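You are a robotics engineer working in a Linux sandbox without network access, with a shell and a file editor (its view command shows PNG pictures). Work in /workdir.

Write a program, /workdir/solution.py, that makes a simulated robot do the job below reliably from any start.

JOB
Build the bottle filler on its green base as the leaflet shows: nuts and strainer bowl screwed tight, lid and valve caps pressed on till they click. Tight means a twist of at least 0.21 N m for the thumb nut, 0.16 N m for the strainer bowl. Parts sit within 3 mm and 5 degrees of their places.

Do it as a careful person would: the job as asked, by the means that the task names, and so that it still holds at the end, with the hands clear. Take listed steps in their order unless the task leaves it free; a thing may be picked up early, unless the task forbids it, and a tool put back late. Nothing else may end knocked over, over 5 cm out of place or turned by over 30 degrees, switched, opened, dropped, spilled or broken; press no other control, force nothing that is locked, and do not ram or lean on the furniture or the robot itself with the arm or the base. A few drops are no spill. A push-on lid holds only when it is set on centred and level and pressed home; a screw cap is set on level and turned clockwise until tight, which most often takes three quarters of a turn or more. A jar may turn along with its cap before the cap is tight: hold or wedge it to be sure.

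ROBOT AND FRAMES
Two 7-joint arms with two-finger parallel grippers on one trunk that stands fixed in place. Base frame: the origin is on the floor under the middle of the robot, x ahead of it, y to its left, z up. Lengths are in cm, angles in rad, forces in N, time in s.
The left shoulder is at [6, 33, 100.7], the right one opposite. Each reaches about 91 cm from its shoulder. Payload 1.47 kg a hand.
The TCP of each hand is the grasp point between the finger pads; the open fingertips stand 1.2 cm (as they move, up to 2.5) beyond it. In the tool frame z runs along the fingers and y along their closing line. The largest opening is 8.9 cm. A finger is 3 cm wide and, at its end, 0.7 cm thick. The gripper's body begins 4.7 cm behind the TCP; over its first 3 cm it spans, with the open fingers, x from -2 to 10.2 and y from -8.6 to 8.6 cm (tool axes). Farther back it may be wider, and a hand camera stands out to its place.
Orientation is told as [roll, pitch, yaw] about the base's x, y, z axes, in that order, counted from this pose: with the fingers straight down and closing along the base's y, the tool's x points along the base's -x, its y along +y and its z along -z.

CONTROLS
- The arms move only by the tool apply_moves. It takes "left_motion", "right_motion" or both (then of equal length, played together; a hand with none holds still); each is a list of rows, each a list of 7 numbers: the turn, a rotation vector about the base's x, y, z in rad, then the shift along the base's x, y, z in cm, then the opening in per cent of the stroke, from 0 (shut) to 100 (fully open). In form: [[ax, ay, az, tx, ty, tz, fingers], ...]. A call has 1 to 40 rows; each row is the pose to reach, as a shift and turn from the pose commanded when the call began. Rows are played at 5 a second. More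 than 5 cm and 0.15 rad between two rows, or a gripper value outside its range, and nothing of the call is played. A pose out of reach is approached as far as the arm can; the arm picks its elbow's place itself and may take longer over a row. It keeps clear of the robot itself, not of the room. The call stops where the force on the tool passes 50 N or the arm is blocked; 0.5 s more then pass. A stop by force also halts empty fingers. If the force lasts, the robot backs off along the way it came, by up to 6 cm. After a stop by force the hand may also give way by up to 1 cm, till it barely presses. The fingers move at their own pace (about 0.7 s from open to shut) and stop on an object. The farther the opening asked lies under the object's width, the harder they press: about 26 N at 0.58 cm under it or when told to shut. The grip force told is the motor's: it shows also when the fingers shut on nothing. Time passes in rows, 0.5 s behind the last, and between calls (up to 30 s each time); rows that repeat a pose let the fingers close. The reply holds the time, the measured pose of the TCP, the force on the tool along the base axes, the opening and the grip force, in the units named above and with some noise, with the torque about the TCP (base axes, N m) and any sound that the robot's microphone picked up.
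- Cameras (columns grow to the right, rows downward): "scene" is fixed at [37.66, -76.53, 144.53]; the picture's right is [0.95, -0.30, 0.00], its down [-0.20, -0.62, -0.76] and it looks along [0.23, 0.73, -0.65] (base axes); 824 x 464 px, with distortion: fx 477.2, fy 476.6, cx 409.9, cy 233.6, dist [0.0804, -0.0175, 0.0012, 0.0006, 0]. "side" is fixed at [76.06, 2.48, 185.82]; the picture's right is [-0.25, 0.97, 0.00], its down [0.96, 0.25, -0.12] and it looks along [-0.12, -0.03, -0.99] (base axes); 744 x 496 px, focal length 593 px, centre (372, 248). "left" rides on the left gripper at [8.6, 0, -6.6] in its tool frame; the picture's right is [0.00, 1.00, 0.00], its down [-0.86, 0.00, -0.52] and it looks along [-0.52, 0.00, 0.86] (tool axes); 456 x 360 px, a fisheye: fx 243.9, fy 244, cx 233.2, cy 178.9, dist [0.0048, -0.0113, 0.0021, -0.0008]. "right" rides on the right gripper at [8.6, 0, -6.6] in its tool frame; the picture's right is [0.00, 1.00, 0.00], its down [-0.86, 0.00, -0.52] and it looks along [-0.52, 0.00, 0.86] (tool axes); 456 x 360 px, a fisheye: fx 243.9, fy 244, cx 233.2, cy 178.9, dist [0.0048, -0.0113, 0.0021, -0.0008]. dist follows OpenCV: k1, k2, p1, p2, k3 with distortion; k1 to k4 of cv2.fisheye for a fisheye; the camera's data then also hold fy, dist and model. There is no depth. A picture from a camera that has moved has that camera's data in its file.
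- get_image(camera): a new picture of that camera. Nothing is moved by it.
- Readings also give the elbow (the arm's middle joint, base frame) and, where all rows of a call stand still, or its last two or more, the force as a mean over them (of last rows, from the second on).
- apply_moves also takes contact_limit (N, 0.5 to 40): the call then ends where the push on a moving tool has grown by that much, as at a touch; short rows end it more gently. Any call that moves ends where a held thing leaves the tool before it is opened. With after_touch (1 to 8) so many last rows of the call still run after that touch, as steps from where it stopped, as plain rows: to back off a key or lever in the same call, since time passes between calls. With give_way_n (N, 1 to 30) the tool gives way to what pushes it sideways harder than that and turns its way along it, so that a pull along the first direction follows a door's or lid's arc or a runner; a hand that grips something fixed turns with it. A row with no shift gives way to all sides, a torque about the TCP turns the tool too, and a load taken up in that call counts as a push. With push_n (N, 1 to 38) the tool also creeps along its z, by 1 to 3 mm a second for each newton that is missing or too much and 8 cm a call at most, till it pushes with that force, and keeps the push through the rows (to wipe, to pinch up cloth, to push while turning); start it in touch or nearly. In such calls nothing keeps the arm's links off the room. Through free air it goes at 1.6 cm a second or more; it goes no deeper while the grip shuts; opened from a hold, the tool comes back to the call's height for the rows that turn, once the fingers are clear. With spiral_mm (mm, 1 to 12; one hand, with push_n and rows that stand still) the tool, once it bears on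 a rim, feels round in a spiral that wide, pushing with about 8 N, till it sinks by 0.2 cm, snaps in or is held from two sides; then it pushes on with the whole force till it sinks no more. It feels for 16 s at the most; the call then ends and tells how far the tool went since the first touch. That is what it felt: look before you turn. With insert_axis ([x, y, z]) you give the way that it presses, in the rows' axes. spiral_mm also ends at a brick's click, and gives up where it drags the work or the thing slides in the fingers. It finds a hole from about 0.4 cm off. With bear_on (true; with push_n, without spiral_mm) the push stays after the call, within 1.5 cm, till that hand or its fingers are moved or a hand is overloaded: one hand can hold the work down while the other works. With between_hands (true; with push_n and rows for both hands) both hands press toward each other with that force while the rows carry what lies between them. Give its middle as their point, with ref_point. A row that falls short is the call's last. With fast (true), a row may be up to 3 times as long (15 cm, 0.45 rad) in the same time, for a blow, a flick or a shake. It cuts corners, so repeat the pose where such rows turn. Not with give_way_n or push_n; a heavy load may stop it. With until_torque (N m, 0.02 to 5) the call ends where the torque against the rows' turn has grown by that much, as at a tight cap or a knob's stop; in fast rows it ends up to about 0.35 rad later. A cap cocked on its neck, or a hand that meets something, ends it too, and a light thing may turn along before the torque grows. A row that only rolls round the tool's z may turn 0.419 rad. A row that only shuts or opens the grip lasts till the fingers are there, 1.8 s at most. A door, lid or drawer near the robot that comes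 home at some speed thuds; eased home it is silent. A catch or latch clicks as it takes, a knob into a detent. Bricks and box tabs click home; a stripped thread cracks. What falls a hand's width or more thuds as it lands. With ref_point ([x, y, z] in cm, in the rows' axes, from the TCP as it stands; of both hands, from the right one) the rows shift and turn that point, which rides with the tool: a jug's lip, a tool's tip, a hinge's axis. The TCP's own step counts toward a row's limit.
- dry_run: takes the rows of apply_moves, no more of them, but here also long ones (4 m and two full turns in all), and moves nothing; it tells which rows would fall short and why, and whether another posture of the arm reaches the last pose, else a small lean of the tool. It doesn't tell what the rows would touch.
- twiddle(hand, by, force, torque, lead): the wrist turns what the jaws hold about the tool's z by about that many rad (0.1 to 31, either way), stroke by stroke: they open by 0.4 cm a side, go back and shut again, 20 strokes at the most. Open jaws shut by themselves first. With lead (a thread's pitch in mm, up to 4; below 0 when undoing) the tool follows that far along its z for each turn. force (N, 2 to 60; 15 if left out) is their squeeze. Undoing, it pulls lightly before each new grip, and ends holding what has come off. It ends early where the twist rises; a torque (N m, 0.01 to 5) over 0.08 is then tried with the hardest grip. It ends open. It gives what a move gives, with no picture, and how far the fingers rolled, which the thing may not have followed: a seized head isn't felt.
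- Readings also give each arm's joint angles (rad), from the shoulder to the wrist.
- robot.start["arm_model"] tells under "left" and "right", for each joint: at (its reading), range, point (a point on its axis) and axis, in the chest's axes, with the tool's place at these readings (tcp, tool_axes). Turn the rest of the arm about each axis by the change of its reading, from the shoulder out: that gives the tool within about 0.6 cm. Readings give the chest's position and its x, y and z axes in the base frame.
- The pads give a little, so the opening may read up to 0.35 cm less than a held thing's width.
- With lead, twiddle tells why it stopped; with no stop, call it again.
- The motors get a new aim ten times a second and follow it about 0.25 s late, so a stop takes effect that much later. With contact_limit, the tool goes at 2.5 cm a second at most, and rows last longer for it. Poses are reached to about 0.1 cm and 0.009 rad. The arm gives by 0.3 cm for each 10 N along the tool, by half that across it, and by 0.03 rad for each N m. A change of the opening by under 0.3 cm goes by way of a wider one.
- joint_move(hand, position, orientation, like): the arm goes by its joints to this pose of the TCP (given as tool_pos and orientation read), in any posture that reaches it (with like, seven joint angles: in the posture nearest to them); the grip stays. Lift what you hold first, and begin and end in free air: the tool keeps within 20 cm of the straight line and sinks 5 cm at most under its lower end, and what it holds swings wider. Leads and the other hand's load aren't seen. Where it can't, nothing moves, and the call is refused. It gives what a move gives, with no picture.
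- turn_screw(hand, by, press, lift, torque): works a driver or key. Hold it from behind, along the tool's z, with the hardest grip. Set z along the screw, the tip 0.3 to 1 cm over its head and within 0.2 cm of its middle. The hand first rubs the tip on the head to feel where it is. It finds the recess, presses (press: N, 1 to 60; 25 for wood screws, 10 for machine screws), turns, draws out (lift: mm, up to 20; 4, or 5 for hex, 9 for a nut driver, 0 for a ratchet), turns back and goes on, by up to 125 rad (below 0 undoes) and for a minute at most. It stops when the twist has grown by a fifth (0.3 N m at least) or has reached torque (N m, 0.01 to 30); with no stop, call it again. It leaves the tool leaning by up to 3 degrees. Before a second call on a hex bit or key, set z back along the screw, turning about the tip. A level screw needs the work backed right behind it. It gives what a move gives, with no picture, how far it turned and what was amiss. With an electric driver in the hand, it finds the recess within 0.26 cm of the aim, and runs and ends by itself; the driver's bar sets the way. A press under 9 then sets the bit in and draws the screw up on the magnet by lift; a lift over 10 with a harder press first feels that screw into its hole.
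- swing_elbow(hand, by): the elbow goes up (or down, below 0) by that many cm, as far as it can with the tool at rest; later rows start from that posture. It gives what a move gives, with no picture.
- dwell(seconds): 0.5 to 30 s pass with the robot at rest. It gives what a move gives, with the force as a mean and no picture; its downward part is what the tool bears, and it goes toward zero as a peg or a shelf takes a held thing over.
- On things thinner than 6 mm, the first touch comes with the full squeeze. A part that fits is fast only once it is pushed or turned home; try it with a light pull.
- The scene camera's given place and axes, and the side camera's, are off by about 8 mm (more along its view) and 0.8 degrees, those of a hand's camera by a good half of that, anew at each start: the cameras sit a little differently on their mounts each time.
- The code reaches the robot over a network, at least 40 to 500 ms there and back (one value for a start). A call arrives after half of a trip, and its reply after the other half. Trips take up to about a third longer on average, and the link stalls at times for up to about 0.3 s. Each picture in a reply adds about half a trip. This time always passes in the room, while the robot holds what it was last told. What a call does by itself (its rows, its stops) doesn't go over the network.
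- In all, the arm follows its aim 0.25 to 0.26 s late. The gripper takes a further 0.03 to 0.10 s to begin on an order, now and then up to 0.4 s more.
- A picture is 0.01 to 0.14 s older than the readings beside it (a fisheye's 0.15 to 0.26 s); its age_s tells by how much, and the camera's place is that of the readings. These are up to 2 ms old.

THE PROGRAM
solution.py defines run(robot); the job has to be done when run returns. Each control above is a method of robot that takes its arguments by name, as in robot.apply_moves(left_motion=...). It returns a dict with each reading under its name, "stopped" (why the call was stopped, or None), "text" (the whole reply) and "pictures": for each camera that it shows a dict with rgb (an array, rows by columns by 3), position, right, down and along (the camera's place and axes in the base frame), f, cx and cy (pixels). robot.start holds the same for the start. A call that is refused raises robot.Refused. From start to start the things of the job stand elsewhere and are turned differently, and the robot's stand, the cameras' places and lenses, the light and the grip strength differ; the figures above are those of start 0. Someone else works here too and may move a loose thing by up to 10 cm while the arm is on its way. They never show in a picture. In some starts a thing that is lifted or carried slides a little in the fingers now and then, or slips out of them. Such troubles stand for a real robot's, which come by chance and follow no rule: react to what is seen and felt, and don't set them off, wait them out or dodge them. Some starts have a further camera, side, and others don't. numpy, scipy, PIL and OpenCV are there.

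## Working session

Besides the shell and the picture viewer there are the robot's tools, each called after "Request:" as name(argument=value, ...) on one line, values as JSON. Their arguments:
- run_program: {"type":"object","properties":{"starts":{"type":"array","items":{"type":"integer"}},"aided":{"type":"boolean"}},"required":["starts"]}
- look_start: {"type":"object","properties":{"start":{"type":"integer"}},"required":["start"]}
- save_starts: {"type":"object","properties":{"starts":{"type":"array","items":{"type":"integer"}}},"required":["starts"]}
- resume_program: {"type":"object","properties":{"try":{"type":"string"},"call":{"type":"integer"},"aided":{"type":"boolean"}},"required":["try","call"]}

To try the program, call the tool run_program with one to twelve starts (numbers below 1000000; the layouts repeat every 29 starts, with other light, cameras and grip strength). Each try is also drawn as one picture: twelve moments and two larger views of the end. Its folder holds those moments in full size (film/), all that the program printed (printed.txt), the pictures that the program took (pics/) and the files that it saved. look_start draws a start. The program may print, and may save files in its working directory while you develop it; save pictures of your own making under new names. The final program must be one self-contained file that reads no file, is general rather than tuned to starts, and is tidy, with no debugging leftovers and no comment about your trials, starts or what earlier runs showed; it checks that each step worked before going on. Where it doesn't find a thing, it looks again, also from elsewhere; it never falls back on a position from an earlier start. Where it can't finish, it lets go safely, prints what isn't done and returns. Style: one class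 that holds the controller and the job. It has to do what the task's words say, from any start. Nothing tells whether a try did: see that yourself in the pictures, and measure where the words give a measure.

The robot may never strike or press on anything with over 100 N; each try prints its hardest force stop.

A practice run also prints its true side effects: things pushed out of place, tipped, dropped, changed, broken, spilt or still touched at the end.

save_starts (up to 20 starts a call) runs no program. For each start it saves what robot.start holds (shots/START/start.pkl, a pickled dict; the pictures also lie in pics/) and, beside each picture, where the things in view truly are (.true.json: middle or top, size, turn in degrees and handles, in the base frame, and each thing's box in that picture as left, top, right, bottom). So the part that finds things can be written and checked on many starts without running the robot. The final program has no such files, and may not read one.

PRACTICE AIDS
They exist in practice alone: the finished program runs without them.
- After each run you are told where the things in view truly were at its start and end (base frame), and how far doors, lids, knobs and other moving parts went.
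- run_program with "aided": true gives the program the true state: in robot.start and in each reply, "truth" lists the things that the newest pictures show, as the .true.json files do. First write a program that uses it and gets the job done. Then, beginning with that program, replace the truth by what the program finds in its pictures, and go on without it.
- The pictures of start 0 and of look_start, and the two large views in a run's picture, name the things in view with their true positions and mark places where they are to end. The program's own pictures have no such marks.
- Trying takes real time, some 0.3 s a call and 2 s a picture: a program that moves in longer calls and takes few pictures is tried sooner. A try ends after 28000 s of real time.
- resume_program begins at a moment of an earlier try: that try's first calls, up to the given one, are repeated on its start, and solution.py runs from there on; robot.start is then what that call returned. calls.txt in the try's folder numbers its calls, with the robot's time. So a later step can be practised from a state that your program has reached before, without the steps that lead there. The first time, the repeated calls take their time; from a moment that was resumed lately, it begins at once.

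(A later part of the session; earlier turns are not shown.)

```bash
cd /workdir; sed -n 420,520p src/b_see.py
```

```text
            near = np.linalg.norm(middles - middles[scores.argmax()], axis=1) < 1 + sort.half.max()
            turn, middle, rank = turns[near], middles[near], scores[near]
            scores[near] = -9
            for spread in 0.75 ** np.arange(7):
                kept = self.random.choice(np.argsort(-rank)[:25], 1500)
                noise = spread * self.random.normal(size=(1500, 6))
                turn = Rotation.from_rotvec(noise[:, :3] * 0.8 / (2 + sort.half.max())).as_matrix() @ turn[kept]
                middle = middle[kept] + 0.6 * noise[:, 3:]
                rank = score(turn, middle)
            best, turn, middle = rank.max(), turn[rank.argmax()], middle[rank.argmax()]
            found += [(best, pose_of(turn * flip, middle), False) for flip in FLIPS[:2 if sort.turns is None else 4]]
            angles, turn = rests(12000)
            middle = middle + self.random.normal(size=(len(turn), 3)) * (0.3 + sort.half.max() / 15)
            rank, (lean, yaw) = score(turn, middle), angles.T
            bins = lean + yaw // 30 * (sort.turns is not None or lean % 180 > 0)
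            for index in (np.where(bins == each, rank, -9).argmax() for each in np.unique(bins)):
                found.append((rank[index], pose_of(turn[index], middle[index]), True))
        best = max(guess[0] for guess in found)
        return sorted((guess for guess in found if guess[0] > max(0.1, 0.6 * best)), key=lambda guess: -guess[0])

    def ends_swapped(self, views, strainer, pose):
        """Whether the views show the strainer's shaded hollow and its plain floor at the other ends than this pose."""
        votes = 0.0
        for view in views:
            eye = place(inverse(pose), self.eye(view)[:3, 3]) - STRAINER.middle
            facing = eye[2] / np.linalg.norm(eye)
            end = place(pose, np.vstack([ring(radius, STRAINER.height * (facing > 0)) for radius in (0.8, 1.5)])[:, :3])
            if abs(facing) > 0.4 and self.in_sight(view, end, strainer).all():
                votes += facing * np.log(0.01 + self.pick_pixels(view.tone, self.project(view, end)).std(0).mean() / 5)
        return votes < 0

    def fit_guess(self, views, sort, pose, at_rest):
        """Fits a rough pose to the pictures. A rest keeps its lean, and lies on the bench if it comes near it."""
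        thing, leaning = new_thing(sort, pose), 0.15 * (not at_rest)
        turning = 0.15 * (sort.turns is not None or 1 < lean_of(pose) < 179)
        doubt = np.array([0.4, 0.4, 0.4, leaning, leaning, turning])
        pose = self.fit(views, thing, doubt).pose
        if sort is STRAINER and self.ends_swapped(views, thing, pose):
            pose = pose @ frame((0, 0, sort.height), (180, 0, 0))
        over_bench = place(pose, sort.skin)[:, 2].min() - self.bench
        if at_rest and over_bench < 0.5:
            pose, doubt[2] = shifted(pose, -over_bench * UP), 0
        if sort.turns is None:
            pose = frame(pose[:3, 3], (0, lean_of(pose), np.degrees(np.arctan2(pose[1, 2], pose[0, 2]))))
        return self.fit(views, thing, 0.6 * doubt, start=pose)

    def oddness(self, thing, pose):
        """How much it speaks against a pose that the thing would float, sink into something or topple there."""
        gap = self.gaps(pose, thing.kind.solids, thing.kind.skin, thing).min()
        topple = min(abs(lean_of(pose) - lean) for lean in thing.kind.leans)
        return 0.3 * max(0.0, abs(gap) - 0.25) + 0.004 * max(0.0, topple - 45)

    def find_anyhow(self, views, thing):
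        """The fit that the views bear out best for a missed thing, however it lies, if there is one."""
        sort, tried, found = thing.kind, {False: [], True: []}, []
        for score, pose, at_rest in self.guesses(views, sort):
            alike = (np.abs(step_to(pose, other) * (2, 2, 2, 1, 1, 1)).max() < 0.5 for other in tried[at_rest])
            if not any(alike):
                tried[at_rest].append(pose)
                result = self.fit_guess(views, sort, pose, at_rest)
                worth = result.agree + 0.07 * at_rest - self.oddness(thing, result.pose)
                weight = (worth + 0.2 * score - 0.67) * np.sqrt(max(result.count - 80, 0))
                found.append(Record(pose=result.pose, sunk=0.0, worth=worth, weight=weight, sure=weight > 6))
                self.note("candidate", found[-1].__dict__.update(agree=result.agree, count=result.count, score=score))
        found.sort(key=lambda find: -find.weight)
        self.results = found
        self.note("anyhow", thing.kind.name, len(found), *found[:1], *[find.weight for find in found[:1]])
        return [find for find in found[:1] if find.weight > 1]

    # ---------------------------------------------------------------- calibration

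    def calibrate(self, views):
        """Finds the base's pose, how each camera really sits on its hand, and how far the arms disagree."""
        base, mount, matches = self.base, self.mount, []
        for view in views:
            result = self.fit([view], base, np.array([0.7, 0.7, 0.7, 0, 0, 0.01]))
            result = self.fit([view], base, np.array([0.2, 0.2, 0.3, 0.01, 0.01, 0.01]), start=result.pose)
            self.note('view', view.hand, result)
            if result.agree > 0.5 and result.count > 60:
                edges = self.visible_edges(view, base, result.pose)
                matches.append((view, edges, *self.match_edges(view, edges, result.pose, 2)))

        def misses(values):
            base.pose = frame(values[:3], (0, 0, values[3]))
            self.mount = {"left": mount["left"] @ nudge(values[4:10]), "right": mount["right"] @ nudge(values[10:16])}
            self.arm_error = dict(zip(HANDS, (values[16:], -values[16:])))
            parts = [values[4:] / ([1.0, 1.0, 1.0, 0.02, 0.02, 0.02] * 2 + [0.3] * 3)]
            for view, edges, found, across, good in matches:
                parts.append(((self.project(view, place(base.pose, edges[:, :3])) - found) * across).sum(1)[good])
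            return np.concatenate(parts)

        values = np.array([*base.pose[:3, 3], yaw_of(base.pose)] + [0.0] * 15)
        sizes = [1.0] * 4 + [1.0, 1.0, 1.0, 0.02, 0.02, 0.02] * 2 + [1.0] * 3
        for scale in (3.0, 0.6, 0.5, 0.5):
            values = least_squares(misses, values, loss="cauchy", f_scale=scale, x_scale=sizes).x
            misses(values)
            matches = [(view, edges, *self.match_edges(view, edges, base.pose, 2)) for view, edges, *_ in matches]
        self.bench = values[2]
        self.note('calibration', values, np.median(np.abs(misses(values))))
        return all(sum(match[0].hand == hand for match in matches) >= 3 for hand in HANDS)
```

```bash
cd /workdir; cat src/c_move.py
```

```text
    # ---------------------------------------------------------------- reach and clearance

    def spare_reach(self, hand, pose):
        """How much farther from the shoulder the arm could hold this pose."""
        wrist = place(pose, WRIST) - self.shoulder[hand]
        along = wrist @ pose[:3, 2]
        return 64.9 - np.hypot(along, np.sqrt(wrist @ wrist - along ** 2) - 7.6)

    def wrist_room(self, hand, pose):
        """How far the wrist is, in rad, from its stop and from lying straight, where it would flip over."""
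        wrist = place(pose, WRIST) - self.shoulder[hand]
        out = wrist * (1, 1, 0)
        out -= (out @ pose[:3, 2]) * pose[:3, 2]
        wrist -= 7.6 * out / np.linalg.norm(out)
        span = np.linalg.norm(wrist)
        dip = np.arccos(min(1.0, (span ** 2 + 347) / (70.2 * span))) + 0.22 - np.arcsin(wrist[2] / span)
        tool = frame(turn=np.degrees([0, dip, np.arctan2(wrist[1], wrist[0])])).T @ pose
        return min(0.3 * abs(tool[1, 2]) - tool[2, 2], 2.95 - abs(np.arctan2(tool[0, 1], tool[0, 0])))

    def within_reach(self, hand, pose, spare):
        inward = (self.shoulder[hand] - pose[:3, 3]) * (1, 1, 0)
        inward /= np.linalg.norm(inward)
        for _ in range(4):
            lack = spare - self.spare_reach(hand, pose)
            if lack <= 0:
                break
            pose = shifted(pose, inward * lack)
        return pose

    @staticmethod
    def bounds(things):
        """The middles and the half sizes of upright boxes round the things, as columns."""
        poses = np.array([thing.pose for thing in things]).reshape(-1, 4, 4)
        sizes = np.array([(thing.kind.middle, thing.kind.half) for thing in things]).reshape(-1, 2, 3, 1)
        return poses[:, :3, :3] @ sizes[:, 0] + poses[:, :3, 3:], np.abs(poses[:, :3, :3]) @ sizes[:, 1]

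    def gaps(self, pose, solids, points, skip=None, within=3.0):
        """The distances from a body at this pose to the bench and its wall, and to each thing near it."""
        points, back = pose[:3, :3] @ points.T + pose[:3, 3:], inverse(pose)
        low, high = points.min(1), points.max(1)
        gaps = [min(low[2] - self.bench, WALL - high[1])]
        things = [thing for thing in self.things if thing is not skip]
        middles, halves = self.bounds(things)
        halves += within
        overlaps = ((middles + halves)[..., 0] > low) & ((middles - halves)[..., 0] < high)
        for index in np.flatnonzero(overlaps.all(1)):
            thing, near = things[index], (np.abs(points - middles[index]) < halves[index]).all(0)
            if near.any():
                local = (points[:, near].T - thing.pose[:3, 3]) @ thing.pose[:3, :3]
                gap = distance(thing.kind.solids, local).min()
                if gap < within:
                    gap = min(gap, distance(solids, place(back @ thing.pose, thing.kind.skin)).min())
                gaps.append(gap)
        return np.array(gaps)

    def clearance(self, hand, pose, load=None):
        """How near the hand, and its load, would come to anything at this pose. A load may shift in the
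        fingers, so it needs more room than the hand."""
        if load is None:
            return self.gaps(pose, *hand_shape(self.opening[hand])).min()
        thing = load.thing
        gap = self.gaps(pose, *hand_shape(thing.kind.width), thing).min()
        return min(max(gap, 3 * gap - 2), self.gaps(pose @ load.grip, thing.kind.solids, thing.kind.skin, thing).min())

    # ---------------------------------------------------------------- moving

    def call(self, control, **arguments):
        """Calls the robot and keeps track of what the hand holds."""
        reply = self.reading = getattr(self.robot, control)(**arguments)
        self.snapped |= bool(re.search(r"heard:.*(snap|click)", reply["text"]))
        if self.held:
            hand, thing = self.held.hand, self.held.thing
            thing.pose = self.measured(hand) @ self.held.grip
            if "left the tool" in reply["text"] or reply[hand + "_grip_width"] < self.held.width - 0.5:
                self.lose_held()
        return reply

    def lose_held(self):
        """Gives up a thing that has slipped out. Until it is found, the hand keeps off the spot where it fell."""
        held, thing, self.held = self.held, self.held.thing, None
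        print("The", thing.kind.name, "slipped out of the fingers.")
        self.note("slipped", thing)
        thing.missed = Record(near=thing.pose[:2, 3], seats=[held.origin, held.seat])
        thing.pose, thing.trace = shifted(thing.pose, UP * (self.bench - thing.pose[2, 3])), None
        self.lose_aim(held.hand)
        self.grip(held.hand, held.width + SPREAD)
        self.rise(held.hand, 3.0 + thing.kind.height - thing.kind.hold_above)

    @staticmethod
    def miss(thing):
        thing.missed = Record(near=thing.pose[:2, 3], seats=[new_seat(thing.pose, thing.sunk)])

    def lose_aim(self, hand):
        self.aim[hand], self.samples[hand] = self.measured(hand), 1

    def mind_elbow(self, hand, poses):
        """The left elbow may swing out toward the wall as the hand moves and turns. Lifts it back if need be,
        and says how many of these rows may be played before it has to be read again."""
        def room():
            return max(2.5, WALL - 11 - self.reading["left_elbow"][1])

        if hand == "right":
            return len(poses)
        path = [self.aim[hand]] + poses
        shifts = np.diff([place(pose, WRIST) for pose in path], axis=0)
        turns = np.linalg.norm([step_to(a, b)[:3] for a, b in zip(path, poses)], axis=1)
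        swings = np.maximum(0, 0.6 * shifts[:, 1] + 0.3 * np.linalg.norm(shifts, axis=1) + 3 * turns).cumsum()
        if room() < min(7.0, swings[-1]):
            self.note("elbow", self.reading["left_elbow"], self.measured(hand))
            self.call("swing_elbow", hand=hand, by=10)
            self.note("elbow", self.reading["left_elbow"], self.measured(hand), self.reading["left_joint angles"])
        return max(1, np.count_nonzero(swings <= room()))

    def play(self, hand, poses, **options):
        """Plays the poses as rows. Says whether they were played to their end with nothing lost."""
        held = self.held
        while poses:
            count = self.mind_elbow(hand, poses[:22])
            if held is not self.held:
                return False
            part, poses = poses[:count], poses[count:]
            rows = [[*step_to(self.aim[hand], pose).tolist(), 100 * self.opening[hand] / STROKE] for pose in part]
            reply = self.call("apply_moves", **{hand + "_motion": rows}, **options)
            if reply["stopped"] or "out of reach" in reply["text"] or held is not self.held:
                self.lose_aim(hand)
                return False
            self.aim[hand] = part[-1]
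        return True

    def settle(self, hand, pose):
        """Comes to rest at a pose nearby, and learns from the reading what pose is really commanded."""
        if not self.play(hand, between(self.aim[hand], pose, 1.0) + [pose]):
            return False
        self.samples[hand] = min(self.samples[hand] + 1, 5)
        self.aim[hand] = stepped(pose, step_to(pose, self.measured(hand)) / self.samples[hand])
        return True

    def grip(self, hand, opening):
        self.opening[hand] = round(float(np.clip(opening, 0, STROKE)), 2)
        self.play(hand, [self.aim[hand]] * 2)

    def lower(self, hand, pose, force, pace=0.4):
        """Goes straight to the pose until it meets something. Says whether the way was free."""
        return self.play(hand, between(self.aim[hand], pose, pace) + [pose], contact_limit=force)

    def rise(self, hand, by):
        """Goes straight up, or with an empty hand along its fingers' way out. Where the arm is too short for
        that, an empty hand leans; else it stops lower."""
        start = self.aim[hand]
        yaw, tilt, roll = tool_angles(start)
        out, leans = (UP, [0]) if self.held else (way_out(start), range(0, 22, 3))
        goals = [tool_frame(start[:3, 3] + out * by, yaw, tilt + lean, roll) for lean in leans]
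        goals += [shifted(start, out * less) for less in np.arange(by, 0, -0.2)]
        goal = next((goal for goal in goals if self.spare_reach(hand, goal) > 0.3), start)
        return self.play(hand, between(start, goal, 1.2) + [goal])

    def drop_risk(self, thing, points):
        """A measure of the harm if the thing fell from these points: the higher, the farther it bounces,
        most of all off other things; and it is lost past the bench's edge or behind the base."""
        middles, halves = self.bounds([other for other in self.things if other is not thing])
        over = (np.abs(points[..., None, :2] - middles[:, :2, 0]) < halves[:, :2, 0] + 1.5).all(-1).any(-1)
        x, y, z = np.moveaxis(points, -1, 0)
        bounce = 1 + 0.28 * (z - self.bench)
        past_edge, behind = ndtr((FRONT + 1 - x) / bounce), ndtr((x - FRONT - 24) / bounce) * (y < 20)
        return (0.015 + 0.08 * over) * bounce + past_edge + 0.5 * behind

    def ways(self, hand, start, goal, spare, load):
        """Ways to the goal, as lists of corners, the cheapest first. A load is carried low for as long as it
        can be, and is raised beside its goal."""
        def corner(pose, at, level):
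            return self.within_reach(hand, shifted(pose, np.append(at, level) - pose[:3, 3]), spare)

        here, there, ways = start[:2, 3], goal[:2, 3], [[]]
        for level in np.arange(min(start[2, 3], goal[2, 3]), self.bench + 44, 3.0):
            ends = (start, here, max(level, start[2, 3])), (goal, there, max(level, goal[2, 3]))
            over = [corner(*end) for end in ends]
            ways += [over[:1], over[1:], over]
            for aside in ((-6, 0), (-11, 0), (-20, 0), (6, 0), (0, 7), (0, -7)):
                near = [corner(pose, at + aside, z) for pose, at, z in ends]
                ways += [[over[0], near[0], over[1]], [over[0], near[1], over[1]], [over[0], *near, over[1]],
                         [near[0], over[1]], near]
        for aside in BESIDE if load else ():
            beside = there + aside
            tops = [(corner(goal, beside, z), corner(goal, there, z)) for z in goal[2, 3] + np.array([0, 2, 4, 7])]
            for z in start[2, 3] + np.array([0, 1.6, 3.5, 6, 9]):
                low, lanes = corner(start, here, z), [corner(start, (x, here[1]), z) for x in LANES]
                for foot in (corner(pose, beside, z) for pose in (start, goal)):
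                    bends = lanes + [corner(foot, (x, foot[1, 3]), z) for x in LANES]
                    leads = [[low]] + [[low, bend] for bend in bends]
                    ways += [[*lead, foot, *top] for lead in leads for top in tops]
        ways = [[start, *way, goal] for way in ways]
        corners = np.array([way + [goal] * (7 - len(way)) for way in ways])[..., :3, 3]
        legs = np.diff(corners, axis=1)
        lengths = np.linalg.norm(legs, axis=2)
        if load:
            first = corners[:, :-1] + place(start @ load.grip, load.thing.kind.middle) - start[:3, 3]
            risks = [self.drop_risk(load.thing, first + share * legs) for share in np.arange(0.05, 1, 0.1)]
            lengths *= 1 + 20 * np.mean(risks, 0)
        costs = (lengths + 0.5 * (lengths > 0)).sum(1) + corners[..., 2].max(1) + 1000 * (corners[:, 1:, 0].min(1) < 38)
        return [ways[index] for index in np.argsort(costs)]

    def route(self, hand, start, goal, load, any_way=False):
        """The poses along the best way, or just any way, that is clear and within reach, or None."""
        spare = min(2.0, self.spare_reach(hand, start), self.spare_reach(hand, goal))
        room = min(0.2, self.wrist_room(hand, start), self.wrist_room(hand, goal)) - 0.05
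        ends = [(pose[:3, 3], self.clearance(hand, pose, load)) for pose in (start, goal)]
        known = {}

        def is_clear(pose, margin):
            needed = min([margin] + [gap - 0.25 + 0.25 * np.linalg.norm(pose[:3, 3] - at) for at, gap in ends])
            return self.wrist_room(hand, pose) > room and self.clearance(hand, pose, load) > needed

        def leg_is_clear(a, b, margin):
            key = a.tobytes(), b.tobytes(), margin
            if key not in known:
                poses = [a] if a is b else between(a, b, min(1.5, 1.5 * margin), 0.07)
                known[key] = all(is_clear(self.within_reach(hand, poses[index], spare), margin)
                                 for index in self.random.permutation(len(poses)))
            return known[key]

        ways = self.ways(hand, start, goal, spare, None if any_way else load)
        margins = (2.7, 2.0, 1.0, 0.6) if load else (2.0, 1.0, 0.6)
        if any_way:
            ways, margins = [ways[index] for index in self.random.permutation(len(ways))], margins[-1:]
        for margin in margins:
            for way in ways:
                if all(leg_is_clear(a, b, margin) for a, b in chain(zip(way, way), zip(way, way[1:]))):
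                    path = [start]
                    for a, b in zip(way, way[1:]):
                        if np.abs(a - b).max() > 1e-6:
                            for pose in between(a, b, 3.0 if load else 4.4):
                                path += between(path[-1], self.within_reach(hand, pose, spare), 4.8, 0.148)
                            path.append(path[-1])
                    return path[1:]
        return None

    def travel(self, hand, goal):
        """Takes the empty hand to the goal, rising first if it is hemmed in. Says whether it got there."""
        path = self.route(hand, self.aim[hand], goal, None)
        if path is None and self.clearance(hand, self.aim[hand]) < 2 and self.rise(hand, 3.0):
            path = self.route(hand, self.aim[hand], goal, None)
        return path is not None and self.play(hand, path) and self.settle(hand, goal)

    def rest_pose(self, hand):
        return tool_frame(self.shoulder[hand] * (1, 1.4, 0) + (51, 0, self.bench + 30), 180)

    def is_twisted(self, hand, limit):
        """Whether the wrist has flipped over, or the elbow has wandered so far from its place on top of the arm."""
        _, _, swivel, _, roll, bend, _ = self.reading[hand + "_joint angles"]
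        return abs(swivel) > limit or abs(roll) > 2 or bend < 0

    def straighten(self, hand):
        """Goes to the rest pose by the joints, which brings the elbow back on top."""
        self.call("joint_move", hand=hand, position=self.rest_pose(hand)[:3, 3].tolist(),
                  orientation=[0, 0, np.pi], like=[0, 0.2, 0, 1.7, 0, 1.7, 0])
        self.lose_aim(hand)

    def park(self, hand):
        goal = self.rest_pose(hand)
        if np.linalg.norm(goal[:3, 3] - self.aim[hand][:3, 3]) < 3:
            return
        there = self.travel(hand, goal)
        if not there:
            self.rise(hand, 3.0)
            self.travel(hand, self.within_reach(hand, tool_frame([*self.aim[hand][:2, 3], goal[2, 3]], 180), 6.0))
            if self.clearance(hand, shifted(self.aim[hand], -6 * UP)) < 2:
                raise RuntimeError(f"the {hand} hand can't get clear")
        if not there or self.is_twisted(hand, 0.4):
            self.straighten(hand)

    def take_over(self, hand, opening):
        """Clears the bench for one hand, and makes that hand ready."""
        self.park(other_hand(hand))
        if self.is_twisted(hand, 0.8):
            self.park(hand)
        self.opening[hand] = round(opening, 2)

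    # ---------------------------------------------------------------- looking about

    def look_at(self, hand, target, yaw=180, away=34.0, slant=26, high=0.08, taken=()):
        """A picture of a point from the clear and reachable place that is nearest to a yaw and a tilt, and
        unlike those of the pictures taken; or None."""
        self.take_over(hand, STROKE)
        options = [(turn, tilt) for turn in range(90, 271, 30) for tilt in (15, 25, 35, 45, 55)]
        for turn, tilt in sorted(options, key=lambda option: abs(option[0] - yaw) + 2 * abs(option[1] - slant)):
            pose = tool_frame((0, 0, 0), turn, tilt)
            eye = pose @ self.mount[hand]
            pose = shifted(pose, target - place(eye, (0, -high * away, away)))
            is_new = all(np.linalg.norm(step_to(view.told, pose)[:3]) > 0.3 for view in taken)
            at_ease = self.spare_reach(hand, pose) > 2 and self.wrist_room(hand, pose) > 0.22
            if is_new and at_ease and self.clearance(hand, pose) > 2.5 and self.travel(hand, pose):
                return self.look(hand)
        return None

    def look_round(self, target, away):
        """Pictures of a point from above and, at a slant, from three sides."""
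        hand, views = "left" if target[1] > 0 else "right", []
        for yaw, slant, high in ((180, 25, 0.08), (90, 55, 0.25), (180, 55, 0.25), (270, 55, 0.25)):
            views += filter(None, [self.look_at(hand, target, yaw, away, slant, high, views)])
        return views

    def sweep(self, yaw):
        """Pictures that cover the bench."""
        views = []
        for hand, side, targets in (("left", 1, ((62, 34), (77, 28), (78, 4), (60, 2))),
                                    ("right", -1, ((62, -40), (66, -22), (78, -6)))):
            views += [self.look_at(hand, np.array([x, y, self.bench]), 180 + side * (yaw - 180)) for x, y in targets]
        return [view for view in views if view]

    def search(self, views, wanted):
        """Finds things in the views, and sweeps the bench from other sides for those that don't show."""
        for yaw in (None, 120, 240, 180):
            if yaw:
                views[:] = self.sweep(yaw)
            lacking = [sort.name for sort, count in wanted if not self.find(views, sort, count)]
            if not lacking:
                return
        raise RuntimeError("can't find the " + ", ".join(lacking))

    def fill_rack(self):
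        rack = self.all_of(RACK)[0]
        self.things += [new_thing(sort, rack.pose @ frame(at), sunk) for sort, at, sunk in RACK_SLOTS]

    def close_views(self, higher):
        """Pictures of the base from near by, with both hands and from all sides."""
        views = []
        for hand, side in (("right", -1), ("left", 1)):
            self.take_over(hand, STROKE)
            for x, y, z, yaw, tilt in ((0, 11, 16, -90, 30), (0, 7, 13, -10, 25), (-4.5, 7, 14, 60, 0),
                                       (-6.5, 5, 16, 120, -20)):
                at = place(self.base.pose, (x - higher, side * y, z + higher))
                if self.travel(hand, tool_frame(at, 180 + side * yaw, tilt)):
                    views.append(self.look(hand))
        return views

    def survey(self):
        """Calibrates the cameras and finds everything on the bench."""
        for hand in HANDS:
            self.straighten(hand)
        views, close = self.sweep(180), []
        self.search(views, [(BASE, 1), (RACK, 1)])
        self.base = self.all_of(BASE)[0]
        self.fill_rack()
        for higher in (0, 2, 4):
            close += self.close_views(higher)
            before, calibrated = self.arm_error, self.calibrate(views + close)
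            for hand in HANDS:
                self.aim[hand] = shifted(self.aim[hand], self.arm_error[hand] - before[hand])
            if calibrated:
                break
        else:
            raise RuntimeError("can't calibrate the cameras")
        self.things = [self.base]
        self.search(views, [(LEAFLET, 1), (RACK, 1)])
        self.fill_rack()
        self.search(views, LOOSE)

    def take_stock(self, view):
        """Marks the loose things near by that this view doesn't show where they were."""
        for thing in self.things:
            if not thing.built and not thing.missed and np.linalg.norm(step_to(self.eye(view), thing.pose)[3:]) < 40:
                share = self.colour_share(view, thing, thing.pose)
                if share is not None and share < 0.2 and self.confirm([view], thing) is None:
                    self.note("missed", thing, share)
                    self.miss(thing)

    def confirm(self, views, thing, by_edges_alone=0.68):
        """The fit of a thing near where it is thought to be, if edges and colour bear it out."""
        result = self.fit_shifted(views, thing)
        shares = [self.colour_share(view, thing, result.pose) for view in views]
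        share = max((share for share in shares if share is not None), default=0.0)
        self.note("confirm", thing, result, share)
        return result if result.agree > (0.52 if share > 0.35 else by_edges_alone) else None

    def find_in_seats(self, views, thing):
        """The fits of a missed thing in those holders where it may be and where the views show it."""
        found = []
        for seat in thing.missed.seats:
            sunken = new_thing(thing.kind, shifted(seat.pose, -seat.drop * UP), seat.depth + seat.drop)
            result = self.confirm(views, sunken, 1.0) if seat.depth else None
            if result and np.linalg.norm(result.pose[:2, 3] - seat.pose[:2, 3]) < 1.2:
                found.append(Record(pose=result.pose, sunk=sunken.sunk, worth=result.agree + 0.15,
                                    sure=result.agree > 0.7))
        return found

    def look_near(self, thing, at, away):
        """Looks for a missed thing round a point. Gives its likeliest pose, if any, and says if that is sure."""
        target = np.clip(at[0], FRONT + 5, FRONT + 30), at[1], self.bench + max(2.0, thing.kind.height / 3)
        views = self.look_round(np.array(target), away)
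        for view in views:
            self.take_stock(view)
        self.note("CASE", thing, len(views))
        self.checkpoint()
        return self.best_find(views, thing, at) if views else None

    def best_find(self, views, thing, at):
        found = self.find_in_seats(views, thing)
        if not any(find.sure for find in found):
            found += self.find_anyhow(views, thing)
        for find in found:
            find.middle = place(find.pose, thing.kind.middle)[:2]
            find.sure &= np.linalg.norm(find.middle - at) < 9
        return max(found, key=lambda find: find.worth, default=None)

    def look_for(self, thing):
        """Looks for a missed thing round where it was, then farther and farther off. What shows only faintly,
        or at the edge of the pictures, is looked at again from near by."""
        places = [(x, y) for x in (59, 79) for y in (-40, -14, 12, 36)]
        for at in [thing.missed.near] + sorted(places, key=lambda at: np.linalg.norm(at - thing.missed.near)):
            found = self.look_near(thing, at, 27.0)
            for away in (22.0, 31.0):
                if found and not found.sure:
                    before, thing.pose = found, found.pose
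                    found = self.look_near(thing, found.middle, away)
                    if found and np.linalg.norm(found.middle - before.middle) < 0.7:
                        found.sure = True
            if found and found.sure:
                thing.pose, thing.sunk, thing.missed = found.pose, found.sunk, None
                return
        raise RuntimeError("can't find the " + thing.kind.name)

    def find_missed(self):
        while any(thing.missed for thing in self.things):
            thing = next(thing for thing in self.things if thing.missed)
            self.look_for(thing)
            self.note("found", thing)
```

```bash
cd /workdir; sed -n 1,290p src/d_job.py
```

```text
    # ---------------------------------------------------------------- choosing grasps

    @staticmethod
    def grasps(thing, seat):
        """Tool poses in the thing's frame that suit how it rests now and how it is to rest, each with a price,
        the cheapest first. A thing that has fallen over is built in only once it stands again."""
        sort, leans = thing.kind, np.array([lean_of(thing.pose), lean_of(seat.pose)])
        _, _, middle, _, length, half, _ = sort.solids[0]
        if leans.max() < 45:
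            found = [(top_grasp(sort.width, sort.hold_above, tilt), (tilt / 16) ** 2) for tilt in range(0, 61, 5)]
            offsets = [] if seat.depth else [0.8, -0.8] + [share * length for share in (0.55, -0.55) if length > 5]
            found += [(shifted(grasp, (by, 0, 0)), price + 3) for by in offsets for grasp, price in found[::2]]
        elif length > 5 or (seat.depth and sort is not SPOUT):
            found = []
        else:
            end = np.eye(4)
            if leans.max() > 150:
                end, middle, leans = frame((0, 0, sort.height), (180, 0, 0)), sort.height - middle, 180 - leans
            low = 0.3 + seat.depth if leans.min() < 45 else -9.0
            heights = {middle + side * max(0.0, half - 1.4) for side in (-1, 0, 1)}
            deepest = min(sort.width / 2 - 0.35 + 1.7 * np.cos(np.radians(sort.leans[1])), 1.3)
            found = [(end @ side_grasp(sort.width, low, side * tilt, height, past),
                      (((tilt - leans) / 35) ** 2).sum() + abs(height - middle) / 1.5)
                     for tilt in (30, 45, 57, 64, 70, 80, 90, 100, 110, 116, 123, 135, 150) for side in (1, -1)
                     for height in heights for past in (deepest, 0.4)]
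            found = [(grasp, price + 10 * max(0.0, 0.7 - purchase(sort, grasp))) for grasp, price in found
                     if purchase(sort, grasp) > 0.2]
        return sorted(found, key=lambda option: option[1])

    @staticmethod
    def headroom(thing, pose, tool):
        """How far the open hand has to rise until its fingertips are clear of the thing's top."""
        tips = place(tool, hand_shape(thing.kind.width + SPREAD)[1])[:, 2].min()
        return place(pose, thing.kind.skin)[:, 2].max() - tips + 1.0

    def stance_cost(self, hand, thing, pose, grasp, depth):
        """How awkward it is for the open hand to stand round the thing at this pose and to rise from there."""
        tool, before = pose @ grasp, thing.pose
        if abs(tool[2, 1]) > 0.52 or tool[2, 2] > -0.1:
            return np.inf
        yaw, tilt, roll = tool_angles(tool)
        spare = min(self.spare_reach(hand, shifted(tool, UP * up)) for up in (0, depth + 0.8))
        if abs(yaw - 180) > 130 or abs(roll) > 32 or tilt < -40 or spare < 0.5:
            return np.inf
        room = self.wrist_room(hand, tool)
        if room < 0.12 or abs(tool[1, 3] - self.rest_pose(other_hand(hand))[1, 3]) < 27:
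            return np.inf
        rise = way_out(tool) * max(depth + 0.8, self.headroom(thing, pose, tool))
        spare = min(spare, self.spare_reach(hand, shifted(tool, rise)))
        cost = 0.5 * max(0.0, 3 - spare) ** 2 + 50 * max(0.0, 0.35 - room) ** 2
        cost += abs(yaw - 180) / 300 + (roll / 10) ** 2
        thing.pose = pose
        for share in (0, 0.35, 0.7, 1):
            gaps = self.gaps(shifted(tool, rise * share), *hand_shape(thing.kind.width + SPREAD))
            cost += (np.maximum(0, 1.8 - gaps) ** 2).sum() / (1 + 3 * share) if gaps.min() > 0.1 else np.inf
            if np.isinf(cost):
                break
        thing.pose = before
        return cost

    def can_carry(self, plan):
        start = shifted(plan.thing.pose, UP * (plan.thing.sunk + 1.5)) @ plan.grasp
        goal = shifted(plan.seat.pose @ plan.turn, UP * (plan.seat.depth + 0.8)) @ plan.grasp
        load = Record(thing=plan.thing, grip=inverse(plan.grasp))
        return self.route(plan.hand, self.within_reach(plan.hand, start, 0.3), goal, load, any_way=True) is not None

    def plan(self, thing, seat, whim, known):
        """The cheapest way to take the thing and put it in the seat, or None. A whim varies the choice.
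        known keeps the costs of stances from one call to the next."""
        sort, options = thing.kind, []
        yaws = np.arange(0, 360, 10) if sort.turns is None else np.unique((90 + np.array(sort.turns + (180,))) % 360)
        turn, spins = (yaws[None] - yaws[:, None]) % 360, np.array([frame(turn=(0, 0, yaw)) for yaw in yaws])

        def stances(hand, pose, grasps, depth):
            key = hand, pose.tobytes(), grasps[0].tobytes()
            if key not in known:
                known[key] = np.array([self.stance_cost(hand, thing, pose, grasp, depth) for grasp in grasps])
            return known[key]

        def first_sound(limit):
            options.sort(key=lambda option: option.cost)
            while options and options[0].cost < limit:
                option = options.pop(0)
                if self.can_carry(option):
                    return option
            return None

        for grasp, price in self.grasps(thing, seat):
            best = first_sound(price + 4)
            if best:
                return best
            grasps = spins @ grasp
            for hand in HANDS:
                take = stances(hand, thing.pose, grasps, thing.sunk)
                if np.isinf(take.min()):
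                    continue
                cost = price + take[:, None] + stances(hand, seat.pose, grasps, seat.depth)
                cost += np.minimum(turn, 360 - turn) / 300
                cost += whim * sum(self.random.random(shape) for shape in (1, (len(yaws), 1), len(yaws)))
                if sort.turns is not None:
                    cost[~np.isin(turn, sort.turns)] = np.inf
                i, k = np.unravel_index(cost.argmin(), cost.shape)
                options.append(Record(thing=thing, hand=hand, grasp=grasps[i], seat=seat, cost=cost[i, k],
                                      turn=frame(turn=(0, 0, turn[i, k]))))
        return first_sound(np.inf)

    def free_spots(self, thing, rest):
        """Other places on the bench, well apart, with room for the thing resting so; the near ones first."""
        spots, chosen = [], []
        for x in np.arange(FRONT + 6, FRONT + 16, 3.0):
            for y in np.arange(-50, 44, 2.5):
                pose = frame((x, y, self.bench)) @ rest
                room = min(self.gaps(pose, thing.kind.solids, thing.kind.skin, thing, 5.0)[1:], default=5.0)
                away = np.linalg.norm(pose[:2, 3] - thing.pose[:2, 3])
                is_change = away > 4 or abs(lean_of(rest) - lean_of(thing.pose)) > 30
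                if room > 3.0 and (x < 62 or abs(y) > 24) and is_change:
                    spots.append((away + 30 * max(0.0, 5 - room) + 10 * (x < FRONT + 8), pose))
        for _, pose in sorted(spots, key=lambda spot: spot[0]):
            if all(np.linalg.norm(pose[:2, 3] - other[:2, 3]) > 7 for other in chosen):
                chosen.append(pose)
        return chosen

    def better_seats(self, thing):
        """Where a thing can go that can't be built in from where it is: upright if it can be, else lying in
        the open, from where it can be stood up, or at least into the open."""
        sort, lean = thing.kind, lean_of(thing.pose)
        if sort is SPOUT:
            for slot in self.all_of(RACK)[0].pose @ [frame(at) for part, at, _ in RACK_SLOTS if part is SPOUT]:
                if all(np.linalg.norm(other.pose[:3, 3] - slot[:3, 3]) > 2 for other in self.all_of(SPOUT)):
                    yield new_seat(slot, 6.0)
        elif lean < 125:
            yield from (new_seat(spot) for spot in self.free_spots(thing, np.eye(4))[:8])
        for rest in sort.leans[1:]:
            if lean > max(30, rest - 45):
                spots = [self.free_spots(thing, frame(turn=(0, 0, yaw)) @ resting(sort, rest))[:5]
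                         for yaw in ((90, -90, 180) if rest < 180 else (0,))]
                yield from (new_seat(spot) for spot in chain(*zip(*spots)))

    def leads_on(self, thing, stop, seat):
        """Whether a thing that stood upright at this stop could be built in from there."""
        before, (thing.pose, thing.sunk) = (thing.pose, thing.sunk), (stop.pose, stop.depth)
        leads = seat is None or lean_of(stop.pose) > 45 or self.plan(thing, seat, 0.0, {}) is not None
        thing.pose, thing.sunk = before
        return leads

    # ---------------------------------------------------------------- taking and putting

    def pick(self, plan):
        """Looks at the thing from above, grips it and lifts it. Says whether the hand holds it."""
        hand, thing, sort = plan.hand, plan.thing, plan.thing.kind
        expected = thing.pose
        above = way_out(expected @ plan.grasp) * max(3.0, self.headroom(thing, expected, expected @ plan.grasp))
        self.take_over(hand, sort.width + SPREAD)
        if not self.travel(hand, self.within_reach(hand, shifted(expected @ plan.grasp, above), 0.5)):
            return False
        view = self.look(hand)
        self.take_stock(view)
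        seen = None if thing.missed else self.confirm([view], thing)
        if seen is None:
            self.miss(thing)
            return False
        thing.pose = seen.pose
        self.note("pick", hand, thing)
        if any(other.missed for other in self.things) or np.abs(step_to(expected, thing.pose)[3:]).max() > 1.0:
            return False
        pose = thing.pose @ plan.grasp
        over = self.within_reach(hand, shifted(pose, above), 0.3)
        if not (self.settle(hand, over) and self.lower(hand, pose, 8, 0.5)):
            self.rise(hand, above[2])
            return False
        self.settle(hand, pose)
        if not self.take_hold(plan):
            self.grip(hand, sort.width + SPREAD)
            self.rise(hand, above[2])
            return False
        self.rise(hand, thing.sunk + 1.5)
        thing.sunk = 0.0
        return self.held is not None

    def take_hold(self, plan):
        """Shuts the fingers on the thing. Says whether their opening and a picture show it held as planned."""
        hand, thing, pose = plan.hand, plan.thing, plan.thing.pose
        self.grip(hand, thing.kind.width - 0.9)
        width, view = self.reading[hand + "_grip_width"], self.look(hand)
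        _, turn, _, x, _, z = step_to(np.eye(4), inverse(self.tool(view)) @ pose @ plan.grasp)
        self.held = Record(thing=thing, hand=hand, grip=nudge([x, 0, z, 0, turn, 0]) @ inverse(plan.grasp),
                           width=width, seat=plan.seat, origin=new_seat(pose, thing.sunk))
        seen = self.fit_held(view)
        self.note("gripped", width, self.reading[hand + "_finger_force"], thing, seen)
        if abs(width - thing.kind.width + 0.1) > 0.35 or (seen.agree < 0.52 and seen.count > 30):
            self.held = None
            return False
        thing.pose = self.tool(view) @ self.held.grip
        thing.trace = self.traced(view, thing, seen.pose)
        return True

    def fit_held(self, view, slide=0.0, turn=0.04):
        """Fits the held thing, which can only slide and turn between the pads, near this much lower down."""
        thing, tool = self.held.thing, self.tool(view)
        axes = tool @ frame((0, 0, fingertip(thing.kind.width) - 0.7))
        doubt = np.array([0.35, 0.02, 0.3, 0, turn, 0] if slide else [0.2, 0.02, 0.25, 0, turn, 0])
        return self.fit([view], thing, doubt, axes, shifted(tool @ self.held.grip, -slide * UP), loyal=0.08)

    def check_grip(self):
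        """Measures how the thing sits in the fingers now, by the plainest change that the picture bears out.
        Says whether that is as before."""
        held = self.held
        view = self.look(held.hand)
        result, turned = self.fit_held(view, turn=0.0), self.fit_held(view)
        self.note("turned", result.agree, turned.agree, step_to(self.tool(view) @ held.grip, turned.pose) * (57, 57, 57, 1, 1, 1))
        if turned.agree > result.agree + 0.07:
            result = turned
        if result.agree < 0.68:
            slid = [self.fit_held(view, slide, turn) for turn in (0.0, 0.12) for slide in np.arange(0.01, 3.2, 0.4)]
            best = max(slid, key=lambda fit: fit.agree)
            result = best if best.agree > result.agree + 0.08 else result
        grip = inverse(self.tool(view)) @ result.pose
        change = step_to(held.grip, grip)
        self.note("held", held.thing, self.reading[held.hand + "_grip_width"], change * (57, 57, 57, 1, 1, 1), result.agree)
        if result.agree < 0.4 or (np.linalg.norm(change[3:]) < 0.2 and np.linalg.norm(change[:3]) < 0.04):
            return True
        held.grip, held.thing.pose = grip, result.pose
        return False

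    def carry(self, hand, pose):
        """Carries the held thing to a pose. It may slide on the way, so the grip is checked before each
        narrow stretch, and those are gone by feel. Says whether it got there."""
        path = None
        for _ in range(9):
            if not self.check_grip() or path is None:
                path = self.route(hand, self.aim[hand], pose @ inverse(self.held.grip), self.held)
            done = False
            if path:
                near = np.array([self.clearance(hand, step, self.held) < 2.5 for step in [self.aim[hand]] + path])
                narrow = near[:-1] | near[1:]
                head = np.append(narrow, False).argmin()
                tail = head + np.append(narrow[head:], True).argmax()
                done = self.play(hand, path[:head], contact_limit=6) and self.play(hand, path[head:tail])
                path = path[tail:]
            if done and not path:
                return True
            if not done:
                path = None
                if not self.held or not self.rise(hand, 1.5):
                    break
        return False

    def seating(self, seat):
        """How high the held thing stands over its seat, whether it is level with it, and whether it is in."""
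        self.check_grip()
        pose = self.held.thing.pose
        height, level = pose[2, 3] - seat.pose[2, 3], lean_of(inverse(seat.pose) @ pose) < (1.5 if seat.tray else 5.0)
        return height, level, self.snapped or (level and -0.4 - seat.drop < height <= seat.slack)

    def put(self, plan):
        """Carries the held thing to its seat and sets it in. If it meets a rim, it feels round for the way in;
        a long thing would only tip in the fingers by that, so it is tried again a little to each side."""
        hand, seat, thing = plan.hand, plan.seat, plan.thing
        goal, self.held.seat, self.snapped = seat.pose @ plan.turn, seat, False

        def tool_at(height, aside=(0, 0, 0)):
            return shifted(goal, UP * height + aside) @ inverse(self.held.grip)

        if not (self.carry(hand, shifted(goal, UP * (seat.depth + 0.8))) and self.settle(hand, self.aim[hand])):
            return False
        is_long = thing.kind.hold_above > 5 and seat.depth > 0
        for aside in place(frame(turn=(0, 0, tool_angles(self.aim[hand])[0])), TRIALS if is_long else TRIALS[:1] * 4):
            self.check_grip()
            if not self.settle(hand, tool_at(seat.depth + 0.5, aside)):
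                return False
            self.lower(hand, tool_at(-0.6, aside), 5, 0.2)
            if not self.held:
                return False
            self.note("down", thing, step_to(goal, thing.pose) * (57, 57, 57, 1, 1, 1), self.reading[hand + "_wrist_force"])
            height, level, seated = self.seating(seat)
            if not seat.depth and level:
                return True
            if level and seat.slack < height < seat.depth + (-0.8 if is_long else 1.0) and not seated:
                self.play(hand, [self.aim[hand]] * 2, push_n=8, spiral_mm=2 if is_long else 5, insert_axis=[0, 0, -1])
                self.lose_aim(hand)
                if not self.held:
                    return False
                self.note("felt", thing, step_to(goal, thing.pose) * (57, 57, 57, 1, 1, 1), self.reading[hand + "_wrist_force"])
                height, level, seated = self.seating(seat)
                if seated:
                    self.settle(hand, stepped(self.aim[hand], step_to(self.aim[hand], tool_at(max(height, 0))) / 2))
            if seated:
                return self.held is not None
            if seat.tray and not level:
```

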